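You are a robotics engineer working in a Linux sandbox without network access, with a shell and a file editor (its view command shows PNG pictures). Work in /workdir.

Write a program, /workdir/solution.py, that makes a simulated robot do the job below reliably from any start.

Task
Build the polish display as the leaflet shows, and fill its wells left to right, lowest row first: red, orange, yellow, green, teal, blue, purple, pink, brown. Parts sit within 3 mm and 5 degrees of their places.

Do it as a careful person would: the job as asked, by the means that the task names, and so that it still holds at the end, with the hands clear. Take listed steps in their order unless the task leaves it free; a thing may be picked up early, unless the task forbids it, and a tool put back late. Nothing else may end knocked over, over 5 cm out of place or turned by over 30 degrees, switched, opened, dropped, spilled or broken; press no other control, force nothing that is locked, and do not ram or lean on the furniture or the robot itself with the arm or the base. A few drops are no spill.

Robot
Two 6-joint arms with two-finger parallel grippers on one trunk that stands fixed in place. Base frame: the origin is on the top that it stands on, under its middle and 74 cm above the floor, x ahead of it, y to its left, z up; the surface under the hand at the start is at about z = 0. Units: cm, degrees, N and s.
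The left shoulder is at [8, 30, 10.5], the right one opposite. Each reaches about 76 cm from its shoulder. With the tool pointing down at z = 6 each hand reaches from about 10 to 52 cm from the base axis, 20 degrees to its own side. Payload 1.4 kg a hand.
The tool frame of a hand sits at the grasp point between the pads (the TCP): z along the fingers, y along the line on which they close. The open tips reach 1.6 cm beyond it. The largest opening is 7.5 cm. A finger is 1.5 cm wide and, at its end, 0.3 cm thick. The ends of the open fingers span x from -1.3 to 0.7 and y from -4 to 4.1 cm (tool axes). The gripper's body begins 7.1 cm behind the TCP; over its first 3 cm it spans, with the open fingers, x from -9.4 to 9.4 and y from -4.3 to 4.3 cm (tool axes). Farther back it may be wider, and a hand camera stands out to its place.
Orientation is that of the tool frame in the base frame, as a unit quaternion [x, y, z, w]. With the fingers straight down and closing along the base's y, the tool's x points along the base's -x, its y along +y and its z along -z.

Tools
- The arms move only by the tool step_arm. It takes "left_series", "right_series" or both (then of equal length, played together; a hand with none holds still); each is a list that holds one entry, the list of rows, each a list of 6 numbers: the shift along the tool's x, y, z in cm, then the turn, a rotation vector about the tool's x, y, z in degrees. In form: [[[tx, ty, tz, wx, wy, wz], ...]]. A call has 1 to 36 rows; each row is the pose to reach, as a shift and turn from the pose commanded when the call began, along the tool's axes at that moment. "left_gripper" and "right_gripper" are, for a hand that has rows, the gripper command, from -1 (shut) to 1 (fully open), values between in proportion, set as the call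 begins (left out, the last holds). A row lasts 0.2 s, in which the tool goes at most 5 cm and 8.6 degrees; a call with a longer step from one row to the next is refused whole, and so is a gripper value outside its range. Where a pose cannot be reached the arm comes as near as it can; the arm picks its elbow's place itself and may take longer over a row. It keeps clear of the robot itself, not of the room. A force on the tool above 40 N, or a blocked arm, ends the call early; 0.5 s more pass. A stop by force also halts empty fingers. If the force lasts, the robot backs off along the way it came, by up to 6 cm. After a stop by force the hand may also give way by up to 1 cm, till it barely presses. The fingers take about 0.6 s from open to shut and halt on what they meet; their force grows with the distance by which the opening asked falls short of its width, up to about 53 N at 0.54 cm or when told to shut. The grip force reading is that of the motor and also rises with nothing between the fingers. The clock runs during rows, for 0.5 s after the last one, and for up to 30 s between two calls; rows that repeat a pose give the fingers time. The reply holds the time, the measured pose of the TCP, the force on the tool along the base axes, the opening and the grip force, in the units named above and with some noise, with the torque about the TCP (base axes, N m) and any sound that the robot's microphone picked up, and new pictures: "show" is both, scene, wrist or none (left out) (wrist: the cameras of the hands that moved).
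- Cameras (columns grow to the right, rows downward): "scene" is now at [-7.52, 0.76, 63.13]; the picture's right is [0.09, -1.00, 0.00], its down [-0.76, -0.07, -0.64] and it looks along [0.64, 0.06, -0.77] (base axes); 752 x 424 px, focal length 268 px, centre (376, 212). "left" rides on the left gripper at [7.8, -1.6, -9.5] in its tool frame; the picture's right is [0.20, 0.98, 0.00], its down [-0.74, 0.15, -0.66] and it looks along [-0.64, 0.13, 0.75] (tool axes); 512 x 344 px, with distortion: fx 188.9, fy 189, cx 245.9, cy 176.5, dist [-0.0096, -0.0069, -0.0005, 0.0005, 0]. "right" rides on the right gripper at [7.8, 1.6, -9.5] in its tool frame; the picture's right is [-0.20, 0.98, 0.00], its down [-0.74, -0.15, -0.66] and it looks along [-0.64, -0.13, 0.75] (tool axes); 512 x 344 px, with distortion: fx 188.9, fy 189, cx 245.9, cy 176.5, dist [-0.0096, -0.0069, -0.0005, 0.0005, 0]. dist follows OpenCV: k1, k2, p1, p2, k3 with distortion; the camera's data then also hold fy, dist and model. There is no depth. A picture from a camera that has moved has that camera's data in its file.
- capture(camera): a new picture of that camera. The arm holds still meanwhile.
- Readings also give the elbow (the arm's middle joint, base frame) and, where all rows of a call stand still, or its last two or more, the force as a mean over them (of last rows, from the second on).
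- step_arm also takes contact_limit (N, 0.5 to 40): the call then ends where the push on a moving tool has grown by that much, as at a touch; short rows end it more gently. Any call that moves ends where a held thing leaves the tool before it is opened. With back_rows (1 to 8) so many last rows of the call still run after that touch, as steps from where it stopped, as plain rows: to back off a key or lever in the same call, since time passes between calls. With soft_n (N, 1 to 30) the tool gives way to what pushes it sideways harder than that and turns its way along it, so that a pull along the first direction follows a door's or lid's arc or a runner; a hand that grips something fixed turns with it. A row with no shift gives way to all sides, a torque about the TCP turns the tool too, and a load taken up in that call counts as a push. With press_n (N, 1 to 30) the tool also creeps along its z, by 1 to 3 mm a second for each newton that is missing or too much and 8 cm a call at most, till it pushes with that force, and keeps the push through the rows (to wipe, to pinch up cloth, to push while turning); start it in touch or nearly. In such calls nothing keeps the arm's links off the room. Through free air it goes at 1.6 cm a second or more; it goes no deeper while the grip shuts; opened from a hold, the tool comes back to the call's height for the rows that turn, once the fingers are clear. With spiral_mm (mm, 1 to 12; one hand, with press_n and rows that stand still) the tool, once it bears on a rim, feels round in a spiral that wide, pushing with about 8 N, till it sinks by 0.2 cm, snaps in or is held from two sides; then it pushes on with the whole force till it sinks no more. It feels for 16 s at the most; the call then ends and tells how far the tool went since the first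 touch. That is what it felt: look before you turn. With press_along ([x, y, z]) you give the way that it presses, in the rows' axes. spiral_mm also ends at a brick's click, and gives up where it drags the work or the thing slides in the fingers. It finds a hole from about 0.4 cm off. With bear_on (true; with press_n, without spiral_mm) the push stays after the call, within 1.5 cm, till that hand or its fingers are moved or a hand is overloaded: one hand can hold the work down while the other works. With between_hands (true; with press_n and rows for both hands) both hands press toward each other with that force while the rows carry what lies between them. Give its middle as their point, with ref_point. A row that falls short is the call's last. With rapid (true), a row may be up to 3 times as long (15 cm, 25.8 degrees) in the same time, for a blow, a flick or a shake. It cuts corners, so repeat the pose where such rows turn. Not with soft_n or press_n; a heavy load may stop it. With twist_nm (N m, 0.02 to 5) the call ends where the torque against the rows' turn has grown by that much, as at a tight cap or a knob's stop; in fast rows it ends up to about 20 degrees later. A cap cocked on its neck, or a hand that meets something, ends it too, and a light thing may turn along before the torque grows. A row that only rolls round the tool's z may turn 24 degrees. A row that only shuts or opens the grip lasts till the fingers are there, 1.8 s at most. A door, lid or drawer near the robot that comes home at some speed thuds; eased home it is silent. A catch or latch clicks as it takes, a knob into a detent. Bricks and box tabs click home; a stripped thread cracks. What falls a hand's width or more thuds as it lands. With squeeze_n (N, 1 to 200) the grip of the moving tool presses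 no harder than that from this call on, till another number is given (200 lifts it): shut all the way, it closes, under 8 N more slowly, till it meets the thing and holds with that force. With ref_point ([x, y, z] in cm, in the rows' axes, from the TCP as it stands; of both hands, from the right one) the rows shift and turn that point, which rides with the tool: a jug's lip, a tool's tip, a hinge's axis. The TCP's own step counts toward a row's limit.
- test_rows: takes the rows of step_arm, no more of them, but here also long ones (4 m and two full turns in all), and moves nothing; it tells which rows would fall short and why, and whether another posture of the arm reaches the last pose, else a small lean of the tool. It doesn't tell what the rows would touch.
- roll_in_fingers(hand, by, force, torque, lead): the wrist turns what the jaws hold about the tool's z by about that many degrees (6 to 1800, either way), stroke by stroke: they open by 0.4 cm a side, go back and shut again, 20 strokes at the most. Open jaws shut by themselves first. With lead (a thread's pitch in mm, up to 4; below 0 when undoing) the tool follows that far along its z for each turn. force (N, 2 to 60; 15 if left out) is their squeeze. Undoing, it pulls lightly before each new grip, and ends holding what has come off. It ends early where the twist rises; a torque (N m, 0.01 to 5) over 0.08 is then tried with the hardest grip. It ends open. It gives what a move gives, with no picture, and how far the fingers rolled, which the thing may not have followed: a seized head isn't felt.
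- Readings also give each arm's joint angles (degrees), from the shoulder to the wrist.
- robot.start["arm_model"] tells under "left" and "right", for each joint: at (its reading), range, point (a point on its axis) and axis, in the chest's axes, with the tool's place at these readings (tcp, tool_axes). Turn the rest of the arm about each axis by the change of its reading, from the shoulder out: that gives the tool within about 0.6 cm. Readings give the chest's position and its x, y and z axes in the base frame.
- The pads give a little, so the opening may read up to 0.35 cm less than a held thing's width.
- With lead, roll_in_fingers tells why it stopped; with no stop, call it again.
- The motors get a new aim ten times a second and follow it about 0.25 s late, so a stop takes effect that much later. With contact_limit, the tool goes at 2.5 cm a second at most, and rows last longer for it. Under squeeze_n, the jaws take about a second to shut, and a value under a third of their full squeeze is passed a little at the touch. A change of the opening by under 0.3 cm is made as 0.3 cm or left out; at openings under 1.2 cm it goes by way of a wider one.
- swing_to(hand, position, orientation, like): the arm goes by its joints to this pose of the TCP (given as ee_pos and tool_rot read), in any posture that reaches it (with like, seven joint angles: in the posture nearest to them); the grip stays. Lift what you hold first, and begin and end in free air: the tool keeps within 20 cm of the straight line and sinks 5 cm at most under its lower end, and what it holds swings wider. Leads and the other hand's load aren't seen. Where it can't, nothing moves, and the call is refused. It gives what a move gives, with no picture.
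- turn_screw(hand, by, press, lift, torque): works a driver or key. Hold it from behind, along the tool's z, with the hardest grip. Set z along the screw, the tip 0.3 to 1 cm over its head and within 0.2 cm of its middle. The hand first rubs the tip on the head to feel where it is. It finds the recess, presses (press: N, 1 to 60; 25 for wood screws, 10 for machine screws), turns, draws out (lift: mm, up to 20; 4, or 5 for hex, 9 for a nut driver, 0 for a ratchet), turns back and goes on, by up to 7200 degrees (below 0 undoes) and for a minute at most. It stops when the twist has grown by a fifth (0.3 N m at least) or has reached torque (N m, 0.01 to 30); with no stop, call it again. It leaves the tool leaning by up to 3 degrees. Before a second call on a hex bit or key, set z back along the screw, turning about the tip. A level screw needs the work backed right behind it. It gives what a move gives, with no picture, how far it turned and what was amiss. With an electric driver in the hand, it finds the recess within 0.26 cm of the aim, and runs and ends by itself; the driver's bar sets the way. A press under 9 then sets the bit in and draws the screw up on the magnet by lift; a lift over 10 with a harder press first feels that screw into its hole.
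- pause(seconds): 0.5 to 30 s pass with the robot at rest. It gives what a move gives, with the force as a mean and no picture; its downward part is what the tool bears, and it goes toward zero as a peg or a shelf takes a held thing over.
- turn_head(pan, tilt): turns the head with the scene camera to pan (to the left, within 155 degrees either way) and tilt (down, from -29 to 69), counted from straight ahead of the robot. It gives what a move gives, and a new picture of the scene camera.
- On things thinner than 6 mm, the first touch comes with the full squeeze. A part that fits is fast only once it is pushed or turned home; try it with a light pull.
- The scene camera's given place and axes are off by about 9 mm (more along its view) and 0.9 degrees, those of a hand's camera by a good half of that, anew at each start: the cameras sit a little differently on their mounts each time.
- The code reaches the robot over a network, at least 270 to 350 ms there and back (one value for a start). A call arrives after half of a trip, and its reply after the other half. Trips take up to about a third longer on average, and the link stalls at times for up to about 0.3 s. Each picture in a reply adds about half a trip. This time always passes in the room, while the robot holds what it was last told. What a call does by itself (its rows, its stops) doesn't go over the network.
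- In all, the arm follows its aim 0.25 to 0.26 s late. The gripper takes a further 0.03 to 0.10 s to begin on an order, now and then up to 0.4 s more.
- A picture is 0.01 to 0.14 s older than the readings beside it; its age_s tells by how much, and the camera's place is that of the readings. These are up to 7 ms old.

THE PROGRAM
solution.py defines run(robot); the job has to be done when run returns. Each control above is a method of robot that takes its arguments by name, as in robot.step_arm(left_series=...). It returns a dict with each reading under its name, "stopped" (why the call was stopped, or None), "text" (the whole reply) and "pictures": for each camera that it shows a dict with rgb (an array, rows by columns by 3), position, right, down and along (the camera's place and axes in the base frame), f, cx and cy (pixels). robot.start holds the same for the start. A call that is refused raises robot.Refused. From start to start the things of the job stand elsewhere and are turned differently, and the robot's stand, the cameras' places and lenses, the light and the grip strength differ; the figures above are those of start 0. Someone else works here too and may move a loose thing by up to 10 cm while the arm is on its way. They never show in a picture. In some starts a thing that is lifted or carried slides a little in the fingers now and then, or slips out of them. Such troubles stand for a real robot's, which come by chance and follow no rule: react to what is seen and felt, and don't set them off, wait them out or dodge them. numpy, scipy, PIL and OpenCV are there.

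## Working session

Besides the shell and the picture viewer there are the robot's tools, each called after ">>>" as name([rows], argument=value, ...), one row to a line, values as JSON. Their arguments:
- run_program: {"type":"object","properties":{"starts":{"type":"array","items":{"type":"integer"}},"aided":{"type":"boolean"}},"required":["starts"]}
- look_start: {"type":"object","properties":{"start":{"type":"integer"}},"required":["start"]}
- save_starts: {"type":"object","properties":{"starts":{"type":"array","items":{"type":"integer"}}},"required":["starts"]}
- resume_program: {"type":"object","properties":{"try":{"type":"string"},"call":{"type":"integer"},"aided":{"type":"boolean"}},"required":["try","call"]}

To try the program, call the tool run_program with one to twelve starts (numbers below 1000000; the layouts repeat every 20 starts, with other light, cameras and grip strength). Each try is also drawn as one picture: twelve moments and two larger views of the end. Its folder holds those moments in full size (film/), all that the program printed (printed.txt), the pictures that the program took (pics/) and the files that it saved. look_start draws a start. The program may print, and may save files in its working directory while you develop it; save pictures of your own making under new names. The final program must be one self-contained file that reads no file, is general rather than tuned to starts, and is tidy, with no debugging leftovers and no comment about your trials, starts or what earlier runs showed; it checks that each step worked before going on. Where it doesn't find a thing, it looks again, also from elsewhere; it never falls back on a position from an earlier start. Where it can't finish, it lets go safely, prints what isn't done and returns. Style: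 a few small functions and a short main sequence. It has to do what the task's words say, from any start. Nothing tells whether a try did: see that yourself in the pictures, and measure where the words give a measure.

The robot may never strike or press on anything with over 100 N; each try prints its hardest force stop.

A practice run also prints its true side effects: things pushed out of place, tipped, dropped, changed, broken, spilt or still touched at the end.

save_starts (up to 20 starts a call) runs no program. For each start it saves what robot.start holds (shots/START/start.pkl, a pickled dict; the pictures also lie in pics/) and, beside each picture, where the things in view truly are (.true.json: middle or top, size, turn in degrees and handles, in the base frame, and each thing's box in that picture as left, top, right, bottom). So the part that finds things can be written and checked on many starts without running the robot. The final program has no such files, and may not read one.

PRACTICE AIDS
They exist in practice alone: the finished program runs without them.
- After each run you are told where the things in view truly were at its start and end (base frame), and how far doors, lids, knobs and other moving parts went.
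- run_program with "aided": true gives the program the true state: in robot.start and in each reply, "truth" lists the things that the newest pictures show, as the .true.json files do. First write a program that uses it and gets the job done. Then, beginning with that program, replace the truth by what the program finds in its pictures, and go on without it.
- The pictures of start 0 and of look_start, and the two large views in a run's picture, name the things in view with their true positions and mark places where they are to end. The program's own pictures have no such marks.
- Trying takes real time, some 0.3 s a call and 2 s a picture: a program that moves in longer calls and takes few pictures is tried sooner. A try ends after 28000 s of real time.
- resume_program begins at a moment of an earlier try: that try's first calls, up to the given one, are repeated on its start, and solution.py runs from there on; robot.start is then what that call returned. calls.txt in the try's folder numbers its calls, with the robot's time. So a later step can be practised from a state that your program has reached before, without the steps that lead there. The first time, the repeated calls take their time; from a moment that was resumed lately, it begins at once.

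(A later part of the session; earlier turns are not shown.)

```bash
cd /workdir; ls dev/src; wc -l dev/src/*; cat dev/build.sh; ls | tail -30
```

```text
10_poses.py
20_shapes.py
25_kinds.py
30_vision.py
40_world.py
50_robot.py
60_plan.py
65_grips.py
70_skills.py
80_search.py
90_main.py
  124 dev/src/10_poses.py
  161 dev/src/20_shapes.py
  109 dev/src/25_kinds.py
  213 dev/src/30_vision.py
  204 dev/src/40_world.py
  240 dev/src/50_robot.py
  162 dev/src/60_plan.py
  147 dev/src/65_grips.py
  270 dev/src/70_skills.py
  209 dev/src/80_search.py
   62 dev/src/90_main.py
 1901 total
#!/bin/bash
# build.sh [extra files] -> solution.py
cd /workdir; cat dev/src/*.py "$@" > solution.py; python3 -c "import ast;ast.parse(open('solution.py').read())"
dev
pics
runs
shots
solution.py
start0
state_026_start7_490.pkl
state_026_start9_451.pkl
tab.py
```

```bash
cd /workdir; cat dev/src/10_poses.py dev/src/20_shapes.py dev/src/25_kinds.py
```

```text
"""Builds the polish display and fills its wells.

Every part is followed in the pictures by its edges, in one Kalman filter that also learns where the
arms and cameras truly are. Grips, views and paths are planned against that model of the table.
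Lengths are in cm. A part's frame lies at the middle of its underside, with x to the back, y to the
left and z up as it sits in the finished display.
"""
import itertools
from functools import lru_cache

import cv2
import numpy as np
from scipy.spatial import ConvexHull
from scipy.spatial.transform import Rotation

inv, norm = np.linalg.inv, np.linalg.norm
X, Y, Z = np.eye(3)
DEG = np.pi / 180
RANDOM = np.random.default_rng(0)


# ---------------------------------------------------------------- poses

def pose(rotation, position):
    T = np.eye(4)
    T[:3, :3], T[:3, 3] = rotation, position
    return T


def shift(x=0., y=0., z=0.):
    """The pose of a shift; arrays give an array of poses."""
    T = np.zeros(np.broadcast(x, y, z).shape + (4, 4)) + np.eye(4)
    T[..., 0, 3], T[..., 1, 3], T[..., 2, 3] = x, y, z
    return T


def turn(axis, degrees):
    """The turn about a unit axis; an array of angles gives an array of poses."""
    a = np.asarray(degrees, float)[..., None, None] * DEG
    K = np.zeros((4, 4))
    K[:3, :3] = np.cross(np.eye(3), axis)
    return np.eye(4) + np.sin(a) * K + (1 - np.cos(a)) * (K @ K)


def about(point, T):
    """The motion T, with its turn taken about the point."""
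    return shift(*point) @ T @ shift(*-np.asarray(point, float))


def to_pose(step):
    """The pose of a step: a shift and a rotation vector in radians."""
    return pose(cv2.Rodrigues(np.array(step[3:], float))[0], step[:3])


def to_step(T):
    return np.r_[T[:3, 3], Rotation.from_matrix(T[:3, :3]).as_rotvec()]


def adjoint(T):
    R = T[:3, :3]
    return np.block([[R, np.cross(T[:3, 3], R.T).T], [np.zeros((3, 3)), R]])


def apply(T, points):
    return np.asarray(points, float) @ np.swapaxes(T[..., :3, :3], -1, -2) + (T[..., None, :3, 3] if T.ndim > 2 else T[:3, 3])


def unit(v):
    return v / (norm(v, axis=-1, keepdims=True) + 1e-12)


def apart(A, B):
    """How far apart two poses are, in cm and in degrees."""
    step = to_step(inv(A) @ B)
    return norm(step[:3]), norm(step[3:]) / DEG


def between(A, B, cm=1., degrees=3.):
    """Poses on the straight way from A to B, without A, in steps no longer than given."""
    step = to_step(inv(A) @ B)
    n = int(max(norm(step[:3]) / cm, norm(step[3:]) / DEG / degrees)) + 1
    return [A @ to_pose(step * i / n) for i in range(1, n + 1)]


def spread(cm, degrees):
    """Six standard deviations of a pose, each given once or for x, y and z."""
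    return np.r_[np.ones(3) * cm, np.ones(3) * degrees * DEG]


# ---------------------------------------------------------------- the arms' build

DOWN = turn(Y, 180)
UPPER_ARM, FOREARM, WRIST = 26.4, 25.23, 7.39
LINKS = (shift(6, 0, 10.5), shift(x=2), shift(z=UPPER_ARM), shift(x=FOREARM), shift(z=-WRIST), shift())
AXES = (Z, Y, Y, Y, X, Z)
TOOL = DOWN @ shift(4.4, 0, 16.64)
JOINT_LOW = np.array([-130, -80, -72, -164.2, -88, -118])
JOINT_HIGH = np.array([130, 118, 71.2, 11.7, 88, 118])
SHOULDER_Y = 30.


def chain(joints, side):
    """The frames of the six links and of the tool; side is 1 for the left arm and -1 for the right."""
    frames = [shift(y=side * SHOULDER_Y)]
    for i, (link, axis) in enumerate(zip(LINKS, AXES)):
        frames.append(frames[-1] @ link @ turn(axis, joints[..., i]))
    return frames[1:] + [frames[-1] @ TOOL]


def solve_joints(tool, side):
    """The joint angles of a tool pose or an array of them; the arm is straight where it is out of reach."""
    wrist = tool @ inv(TOOL)
    x, y, z = np.moveaxis(wrist[..., :3, 3] - (6, side * SHOULDER_Y, 10.5), -1, 0)
    heading = np.arctan2(y, x)
    M = turn(Z, -heading / DEG) @ wrist
    lean = np.arctan2(M[..., 0, 2], M[..., 2, 2])
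    x, z = np.hypot(x, y) - 2 + WRIST * np.sin(lean), z + WRIST * np.cos(lean)
    bend = np.arccos(np.clip((x * x + z * z - UPPER_ARM ** 2 - FOREARM ** 2) / (2 * UPPER_ARM * FOREARM), -1, 1))
    shoulder = np.arctan2(x, z) - np.arctan2(FOREARM * np.sin(bend), UPPER_ARM + FOREARM * np.cos(bend))
    elbow = bend - np.pi / 2
    return np.stack([heading, shoulder, elbow, lean - shoulder - elbow, -np.arcsin(np.clip(M[..., 1, 2], -1, 1)),
                     np.arctan2(M[..., 1, 0], M[..., 1, 1])], -1) / DEG


# ---------------------------------------------------------------- shapes

def box(x, y, z):
    """A box from its three ranges; a single number is a size about zero."""
    return np.array([(-r / 2, r / 2) if np.isscalar(r) else r for r in (x, y, z)], float)


def corners(b):
    return np.array(list(itertools.product(*b)))


def planes(points):
    """The six faces of a box or wedge with these corners, as rows (normal, offset)."""
    return np.unique(ConvexHull(points).equations.round(4), axis=0)


def spaced(low, high, step):
    return np.linspace(low, high, max(2, int(np.ceil((high - low) / step)) + 1))


def skin(boxes, step=.8):
    """Points all over the faces of boxes."""
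    grids = [np.stack(np.meshgrid(*(spaced(*r, step) for r in b), indexing='ij'), -1).reshape(-1, 3) for b in boxes]
    return np.vstack([g[((g == b[:, 0]) | (g == b[:, 1])).any(1)] for g, b in zip(grids, boxes)])


def edge(a, b, face1, face2, radius=0., tone=0, rim=0, gloss=0., step=.3):
    """Points along an edge, as rows: place, direction, the normals of its two faces, its rounding, the index of
    the tone that it bounds, whether it is a rim (seen on face 1, which is lighter than what lies toward face 2) or
    shows only as an outline, and the sine of the angle under which its faces only mirror their surroundings."""
    a, b = np.array(a, float), np.array(b, float)
    n = max(2, round(norm(b - a) / step))
    places = a + (b - a) * ((np.arange(n)[:, None] + 1) / (n + 1))
    return np.c_[places, np.tile(np.r_[unit(b - a), face1, face2, radius, tone, rim, gloss], (n, 1))]


def outline(boxes, radius=0., gloss=0., step=.3):
    """The outer edges of boxes that touch each other."""
    rows = []
    for b in boxes:
        for k, s, t in itertools.product(range(3), (0, 1), (0, 1)):
            i, j = (k + 1) % 3, (k + 2) % 3
            ends = np.zeros((2, 3))
            ends[:, k] = b[k] + (radius, -radius)
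            ends[:, i], ends[:, j] = b[i, s] - (2 * s - 1) * radius, b[j, t] - (2 * t - 1) * radius
            e = edge(*ends, np.eye(3)[i] * (2 * s - 1), np.eye(3)[j] * (2 * t - 1), radius, gloss=gloss, step=step)
            touching = sum(((e[:, :3] > o[:, 0] - .1) & (e[:, :3] < o[:, 1] + .1)).all(1) for o in boxes)
            rows.append(e[touching == 1])
    return np.vstack(rows)


def rim(x, y, length, width, z, hole, inset=0., step=.3, face=Z):
    """The edges of a rectangle on a light face: the face's own border, or that of a darker hole in it."""
    rows = []
    for out, reach, along, half in ((X, length / 2, Y, width / 2), (Y, width / 2, X, length / 2)):
        for s in (-1, 1):
            middle, run = (x, y, z) + s * reach * out, (half - inset) * along
            rows.append(edge(middle - run, middle + run, face, -s * out if hole else s * out, rim=1, step=step))
    return np.vstack(rows)


def cylinder(radius, low, high, tone):
    """The outline of an upright cylinder and of its top."""
    rows = [edge((0, 0, low), (0, 0, high), a, b, radius, tone) for a, b in ((X, Y), (Y, -X), (-X, -Y), (-Y, X))]
    for out in turn(Z, np.arange(0, 360, 20))[:, :3, 0]:
        rows.append([np.r_[radius * out + high * Z, np.cross(Z, out), Z, out, 0, tone, 0, 0]])
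    return np.vstack(rows)


class Shape:
    """Boxes, the edges by which they are found, and further edges by which they can be followed."""

    def __init__(self, boxes, marks, others=()):
        self.boxes, self.marks, self.edges = np.array(boxes), np.vstack(marks), np.vstack([*marks, *others])
        self.planes = np.array([planes(corners(b)) for b in boxes])
        self.balls = np.pad(skin(boxes), ((0, 0), (0, 1)))
        self.bounds = np.c_[self.boxes[..., 0].min(0), self.boxes[..., 1].max(0)]
        self.middle = self.bounds.mean(1)


SLOT_Y, SLOT_FLOOR, FOOT_TOP, TRAY_TOP = 8.8, .5, 1.8, .8
WELL_FLOOR, SHELF_TOP, BOTTLE_SHOULDER = .6, 1.6, 3.4
WELL_Y = (5.2, 0., -5.2)
# The steps of a panel from front to back: their ends and height, and the middle, length and top of the tab on each.
STEPS = ((-9.2, -7.4, 2.1, -8.4, .8, 3.4), (-7.4, -2.4, 3.5, -4.9, 2., 4.8), (-2.4, 2.6, 7., .1, 2., 8.3),
         (2.6, 7.6, 10.5, 5.1, 2., 11.8), (7.6, 9.2, 18.8, 8.4, .8, 20.1))
PANEL_BOXES = [b for front, back, height, x, length, top in STEPS for b in (
    box((front, back), .8, (0, height)), box((x - length / 2, x + length / 2), .8, (height, top)))]
BOTTLE_BODY, BOTTLE_CAP = box(2.6, 2.6, (0, BOTTLE_SHOULDER)), box(1.4, 1.4, (BOTTLE_SHOULDER, 6.4))
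BOTTLE_CORE = skin([box(1.6, 1.6, (.6, 2.8))])
POLE, RACK = box((-9, 2.5), 7, (0, 70)), box(21, 5.6, (-1, 1.8))
WALLS = box((35, 99), 300, 200), box(300, (57, 99), 200)  # behind and to the left of the foot's middle

FOOT = Shape([box(20, 22, (0, FOOT_TOP))],
             [rim(0, 0, 20, 22, FOOT_TOP, False, .6, .8), edge((-9.24, -4.5, FOOT_TOP), (-9.24, 4.5, FOOT_TOP), Z, -X, rim=1, step=.6)]
             + [rim(0, y, 18.44, .84, FOOT_TOP, True, step=.4) for y in (-SLOT_Y, SLOT_Y)])
LEAFLET = Shape([box(30, 43, (-.4, 0))], [rim(0, 0, 30, 43, 0, False, .6, 1.)])
PANEL = Shape(PANEL_BOXES, [outline(PANEL_BOXES, gloss=.25)])
WELL_RIMS = np.vstack([rim(0, y, 2.68, 2.68, SHELF_TOP, True, step=.4) for y in WELL_Y])
SHELF_RIMS = [[rim(0, 0, 4.2, 20.6, z, False, .3, .5, face)] + [rim(0, y, 2.06, .86, z, True, face=face) for y in (-SLOT_Y, SLOT_Y)]
              for z, face in ((SHELF_TOP, Z), (0, -Z))]
SHELF = Shape([box(4.2, 20.6, (0, SHELF_TOP))], [*SHELF_RIMS[0], WELL_RIMS], SHELF_RIMS[1])
RAIL = Shape([box(1.6, 20.6, (0, 1.8))], [outline([box(1.6, 20.6, (0, 1.8))], .08, .1)])
HEADER = Shape([box(1.6, 20.6, (0, 3.6))], [outline([box(1.6, 20.6, (0, 3.6))], .08, .3)])
BOTTLE = Shape([BOTTLE_BODY, BOTTLE_CAP], [outline([BOTTLE_BODY], .33, .36, .2), cylinder(.7, BOTTLE_SHOULDER + .3, 6.4, 1)])

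# The finger on the tool's +y side, with its inner face at y = 0: its sections from tip to root, each as z, the
# far and the near x, and the inner and the outer y; and the line that its camera sees around it.
FINGER_SECTIONS = np.array([(1.55, -.6, .6, 0, .27), (-1.2, -3.3, .6, 0, .75), (-5, -8, .7, .3, 2.4), (-7.1, -9.4, .7, .3, 2.4)])
FINGER_LINE = np.array([(-3.27, .1, -1.5), (-.6, 0, 1.55), (.6, 0, 1.52), (.6, .27, 1.52), (.6, .75, -1.17), (.6, 2, -4.2)])
FULL_OPENING = 7.5


def finger_edges(opening):
    """The outline of both fingers, in the form that seen_edges() gives."""
    inward = ((1, 1, -1), (0, 1, -1), -Z, -Y, -Y)
    rows = np.vstack([edge(a, b, way, (0, 1, 0), step=.2)[:, :11] for a, b, way in zip(FINGER_LINE, FINGER_LINE[1:], inward)])
    rows[:, 1] += opening / 2
    return np.vstack([rows, rows * np.r_[np.tile((1, -1, 1), 3), 1, 1]])


class Body:
    """A moving part of the robot: solids that hide and block, and balls (middle, radius) that may bump."""

    def __init__(self, solids, balls):
        self.planes, self.balls = np.array([planes(points) for points in solids]), np.array(balls, float)


def finger(side):
    def section(z, far, near, inner, outer, step):
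        return [(x, side * y, z, 0) for x in spaced(far, near, step) for y in spaced(inner, outer, step)]
    pairs = list(zip(FINGER_SECTIONS, FINGER_SECTIONS[1:]))
    return Body([np.array(section(*a, 99) + section(*b, 99))[:, :3] for a, b in pairs],
                [ball for a, b in pairs for cut in np.linspace(a, b, 4) for ball in section(*cut, .8 if a[0] > 0 else 1.3)])


def rods(*specs):
    """A body of rods, each given by its two ends and its radius."""
    return Body([corners(np.c_[np.minimum(a, b) - r, np.maximum(a, b) + r]) for a, b, r in specs],
                [(*p, r) for a, b, r in specs for p in np.linspace(a, b, int(1.5 * norm(np.subtract(b, a)) / r) + 1)])


def capsule(low, high, radius):
    """The planes round a rod along z with rounded ends."""
    normals = (turn(Z, np.arange(0, 360, 20))[:, None] @ turn(Y, np.arange(15, 180, 25)))[..., :3, 2].reshape(1, -1, 3)
    return np.concatenate([normals, -np.maximum(low * normals[..., 2:], high * normals[..., 2:]) - radius], -1)


FINGERS = {1: finger(1), -1: finger(-1)}
PALM_BOX = box((-9.4, .7), 9.4, (-10, -6.1))
PALM = Body([corners(PALM_BOX)], np.pad(skin([PALM_BOX], 1.3), ((0, 0), (0, 1)), constant_values=.4))
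CAMERA_MOUNT = {s: pose(Rotation.from_matrix([(.2025 * s, -.7391, -.6424), (.9793, .1525 * s, .1333 * s), (0, -.656, .7547)]).as_matrix(),
                        (7.78, -1.615 * s, -9.5)) for s in (1, -1)}
CAMERA_BODY = {s: rods(((8.7, -1.8 * s, -10.5), (8.7, -1.8 * s, -10.5), 2.1), ((0, -s, -11.7), (7, -s, -11.7), 1.2)) for s in (1, -1)}
CAMERA_SOLIDS = (7, 8)  # their places among all solids of an arm
# The links, by the index of their frame in chain().
LINK_BODIES = {0: rods(((0, 0, -7), (0, 0, -1), 4)), 1: rods(*(((0, y, 0), (0, y, UPPER_ARM), 3.6) for y in (-1.2, 1.2))),
               2: rods(((0, 0, .7), (FOREARM, 0, .7), 4.2)), 3: rods(((4, 0, -WRIST), (7, 0, -WRIST), 3.6)), 5: rods(((0, 0, 1), (0, 0, -5), 3.2))}
OWN_LINKS = {0: capsule(-10, -1, 4.4), 1: capsule(0, UPPER_ARM, 4.4)}  # what the robot keeps its fingers out of


# ---------------------------------------------------------------- how each kind of part is held and put in

# The tool's pose in the part, the width between the pads, the gap beside each pad on the way there, whether the pads
# lie on flat faces, and the cost of the grip for carrying the part and for putting it in.
GRIP = np.dtype([('pose', float, (4, 4)), ('width', float), ('gap', float), ('flat', bool), ('carrying', float), ('inserting', float)])
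FINGER_GAP, TIGHT_GAP, RELEASE_GAP = .7, .4, .35
PAD = np.array([(x, 0, z) for z in np.arange(-1.1, 1.5, .25) for x in np.arange(z - 2.05, .6, .25)])


def hand_bodies(tool, opening, side):
    """The parts of a hand with their poses."""
    return [(FINGERS[s], tool @ shift(y=s * opening / 2)) for s in (1, -1)] + [(PALM, tool), (CAMERA_BODY[side], tool)]


def pinches(boxes, axis, width, spots, depths, flat=True):
    """Grips from all round a closing axis, with the finger tips some depth beyond a spot (x, y, z, cost of inserting)."""
    across = pose(Rotation.align_vectors([axis], [Y])[0].as_matrix(), 0)
    rows = []
    for spot, depth, roll, angle in itertools.product(spots, depths, (0, 180), range(0, 360, 15)):
        T = shift(*spot[:3]) @ across @ turn(Y, angle) @ turn(Z, roll) @ shift(z=depth - 1.55)
        pad = apply(T, PAD)
        area = .0625 * np.any([((pad > b[:, 0]) & (pad < b[:, 1])).all(1) for b in boxes], axis=0).sum()
        if area > 1.3:
            weakness = 3 / area + (0 if flat else .5)
            rows.append((T, width, FINGER_GAP, flat, weakness + .05 * norm(spot[:2]), weakness + spot[3] + 3 * (1 + T[2, 2])))
    return np.array(rows, GRIP)


def keyed(lead, keys):
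    """A way into a seat through keys: a shift, tilts about x and y at the leading point, and a turn about z."""
    x, y, z, about_x, about_y, about_z = np.transpose(keys)
    return shift(x, y, z) @ turn(Z, about_z) @ about(lead, turn(X, about_x) @ turn(Y, about_y))


def panel_ways():
    """A rear corner dips into the slot and is pushed to its side and its end; then the panel is righted."""
    return [keyed((9.2, -.4 * s, 0), [
        (-.5, .35 * s, 2.7, 7 * s, 4, 0), (-.5, .35 * s, .9, 7 * s, 4, 0), (-.5, -s, .7, 7 * s, 4, 0), (-.5, 0, .2, 0, 4, 0),
        (.6, 0, .2, 0, 4, 0), (.5, 0, -.2, 0, -.5, 0), (0, 0, -.4, 0, 0, 0)]) for s in (1, -1)]


def plate_ways(tab, inset, tilt, end):
    """Tilted, the plate lands on the tabs' front edges and is swept sideways till they catch; it is pushed back
    against them, with a waggle that brings both ends home, and levelled."""
    return [keyed((-tab / 2, 0, 0), [
        (-inset, 0, 2.8, 0, -tilt, 0), (-inset, 0, 1.05, 0, -tilt, 0), (-inset, .6, 1, 0, -tilt, 0), (-inset, -.6, .9, 0, -tilt, 0),
        (-inset, .4, .8, 0, -tilt, 0), (-inset, 0, .8, 0, -tilt, 0), (.5, 0, .7, 0, -tilt, .7), (.5, 0, .6, 0, -tilt, -.7),
        (.4, 0, .4, 0, -2, 0), (0, 0, end, 0, -1.5, 0)])]


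def header_ways():
    """The posts sway, so the ends go in one by one: the first dips over its tab and is pushed against the tab's corner;
    then the second is led round over its tab till it drops."""
    return [keyed((-.4, 9.2 * s, 0), np.array([
        (-.3, .3, 2.6, -12, -12, 0), (-.3, .45, .8, -12, -12, 0), (.5, -1.1, .6, -12, -12, 0), (.4, -.7, .4, -5, 0, 0),
        (-.2, .2, 0, -4.5, 0, -1.3), (-.25, 1.4, 0, -4.5, -3, -1.6), (-.3, 1.4, 0, -.6, -3, -2), (.3, 1.4, 0, -.6, -3, 2),
        (.2, -.6, 0, -.6, -3, 1.4), (-.2, -.6, 0, -.6, -3, -1.4), (0, .3, 0, -.6, 0, 0), (0, .2, -.3, .6, 0, 0)]) * (1, s, 1, s, 1, s))
        for s in (1, -1)]


def bottle_ways():
    """Tilted, a corner dips into the well and is pushed into the well's corner; then the bottle is righted and
    turned to and fro till it sinks."""
    return [keyed((1.3 * a, 1.3 * b, 0), [
        (-.35 * a, -.35 * b, 2.3, -7 * b, 7 * a, 0), (-.35 * a, -.35 * b, .6, -7 * b, 7 * a, 0), (.4 * a, .6 * b, .4, -7 * b, 7 * a, 0),
        (.4 * a, .6 * b, .2, 0, 0, 0), (0, 0, 0, 0, 0, 0), (0, 0, -.1, 0, 0, 6), (0, 0, -.2, 0, 0, -6), (0, 0, -.2, 0, 0, 0)])
        for a in (1, -1) for b in (1, -1)]


class Kind:
    """A kind of part: the turns that leave it the same, the ways it can lie and how far it may slant from them, its
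    grips, its ways into a seat, and the room that the hand needs there."""

    def __init__(self, shape, turns, rests, slant, grips=(), ways=(), room=.1):
        self.shape, self.slant, self.room, self.loose = shape, slant, room, bool(grips)
        self.ways = np.array([way @ turn(Z, 360 * k / turns) for way in ways for k in range(turns)])
        self.span = 360 / turns
        # The keys that the part truly reaches; at the others it is stopped short.
        self.stops = [k for k, key in enumerate(ways[0]) if k == 1 or not key[:2, 3].any()] if ways else []
        self.rests = [shift(z=-apply(T, shape.balls[:, :3])[:, 2].min()) @ T @ shift(*-shape.middle * (1, 1, 0)) for T in rests]
        self.grips = np.concatenate(grips) if grips else None


def bar_grips(shape, depths, costs):
    """Grips across and over a bar; costs are those of inserting it from places along it."""
    (_, width), _, (_, height) = shape.bounds
    spots = [(0, y, height / 2, cost) for place, cost in costs.items() for y in {place, -place}]
    return [pinches(shape.boxes, X, 2 * width, spots, depths), pinches(shape.boxes, Z, height, spots, (.25, .55))]


UPRIGHT = np.eye(4)
ROLLED = [UPRIGHT, turn(Y, 90), turn(Y, -90), turn(Y, 180)]
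LEAFLETS = Kind(LEAFLET, 1, [turn(Y, -60)], (1, 3))
FEET = Kind(FOOT, 1, [UPRIGHT], (.2, .2))
PANELS = Kind(PANEL, 1, [UPRIGHT, turn(X, 90), turn(X, -90)], (1.5, .5),
              [pinches(PANEL_BOXES, Y, .8, [(3.6, 0, 6.3, 0), (5, 0, 7.5, .5), (-4.5, 0, 1.8, np.inf), (8.4, 0, 14, np.inf)], (1.55,)),
               pinches(PANEL_BOXES, X, 1.6, [(8.4, 0, 12.8, np.inf), (8.4, 0, 14.5, np.inf)], (.25, .55))], panel_ways())
SHELVES = Kind(SHELF, 2, ROLLED, (1.2, 4), bar_grips(SHELF, (.25, .45), {0: 0, 2.6: 1, 6.5: np.inf}), plate_ways(2, .5, 8, -.2))
RAILS = Kind(RAIL, 2, ROLLED, (1.2, 4), bar_grips(RAIL, (.25, .5), {0: 0, 2.6: 1, 6.5: np.inf}), plate_ways(.8, .3, 14, .3), -.45)
HEADERS = Kind(HEADER, 2, ROLLED, (1.2, 4), bar_grips(HEADER, (.25, 1.), {0: 0, 2.6: .5, 5: 1.5, 7.5: 3}), header_ways())
BOTTLES = Kind(BOTTLE, 4, [UPRIGHT, turn(Y, 90)], (.7, .7),
               [pinches([BOTTLE_BODY], axis, 2.6, [(0, 0, 2.4, 0), (0, 0, 1.5, .5)], (0, .4, .9)) for axis in (X, Y)]
               + [pinches([BOTTLE_CAP], axis, 1.4, [(0, 0, 4.9, 1.5)], (.8, 1.3), False) for axis in turn(Z, np.arange(0, 180, 22.5))[:, :3, 0]]
               + [pinches([box(1.4, 1.4, (0, 6.4))], Z, 6.4, [(0, 0, 3.2, np.inf)], (.5, .8))],
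               bottle_ways())
# The rolls about its length that a bar's outline doesn't tell apart; only the holes in its underside do.
LIKE_ROLLS = {RAILS: (0, 90, -90, 180), HEADERS: (0, 180)}
```

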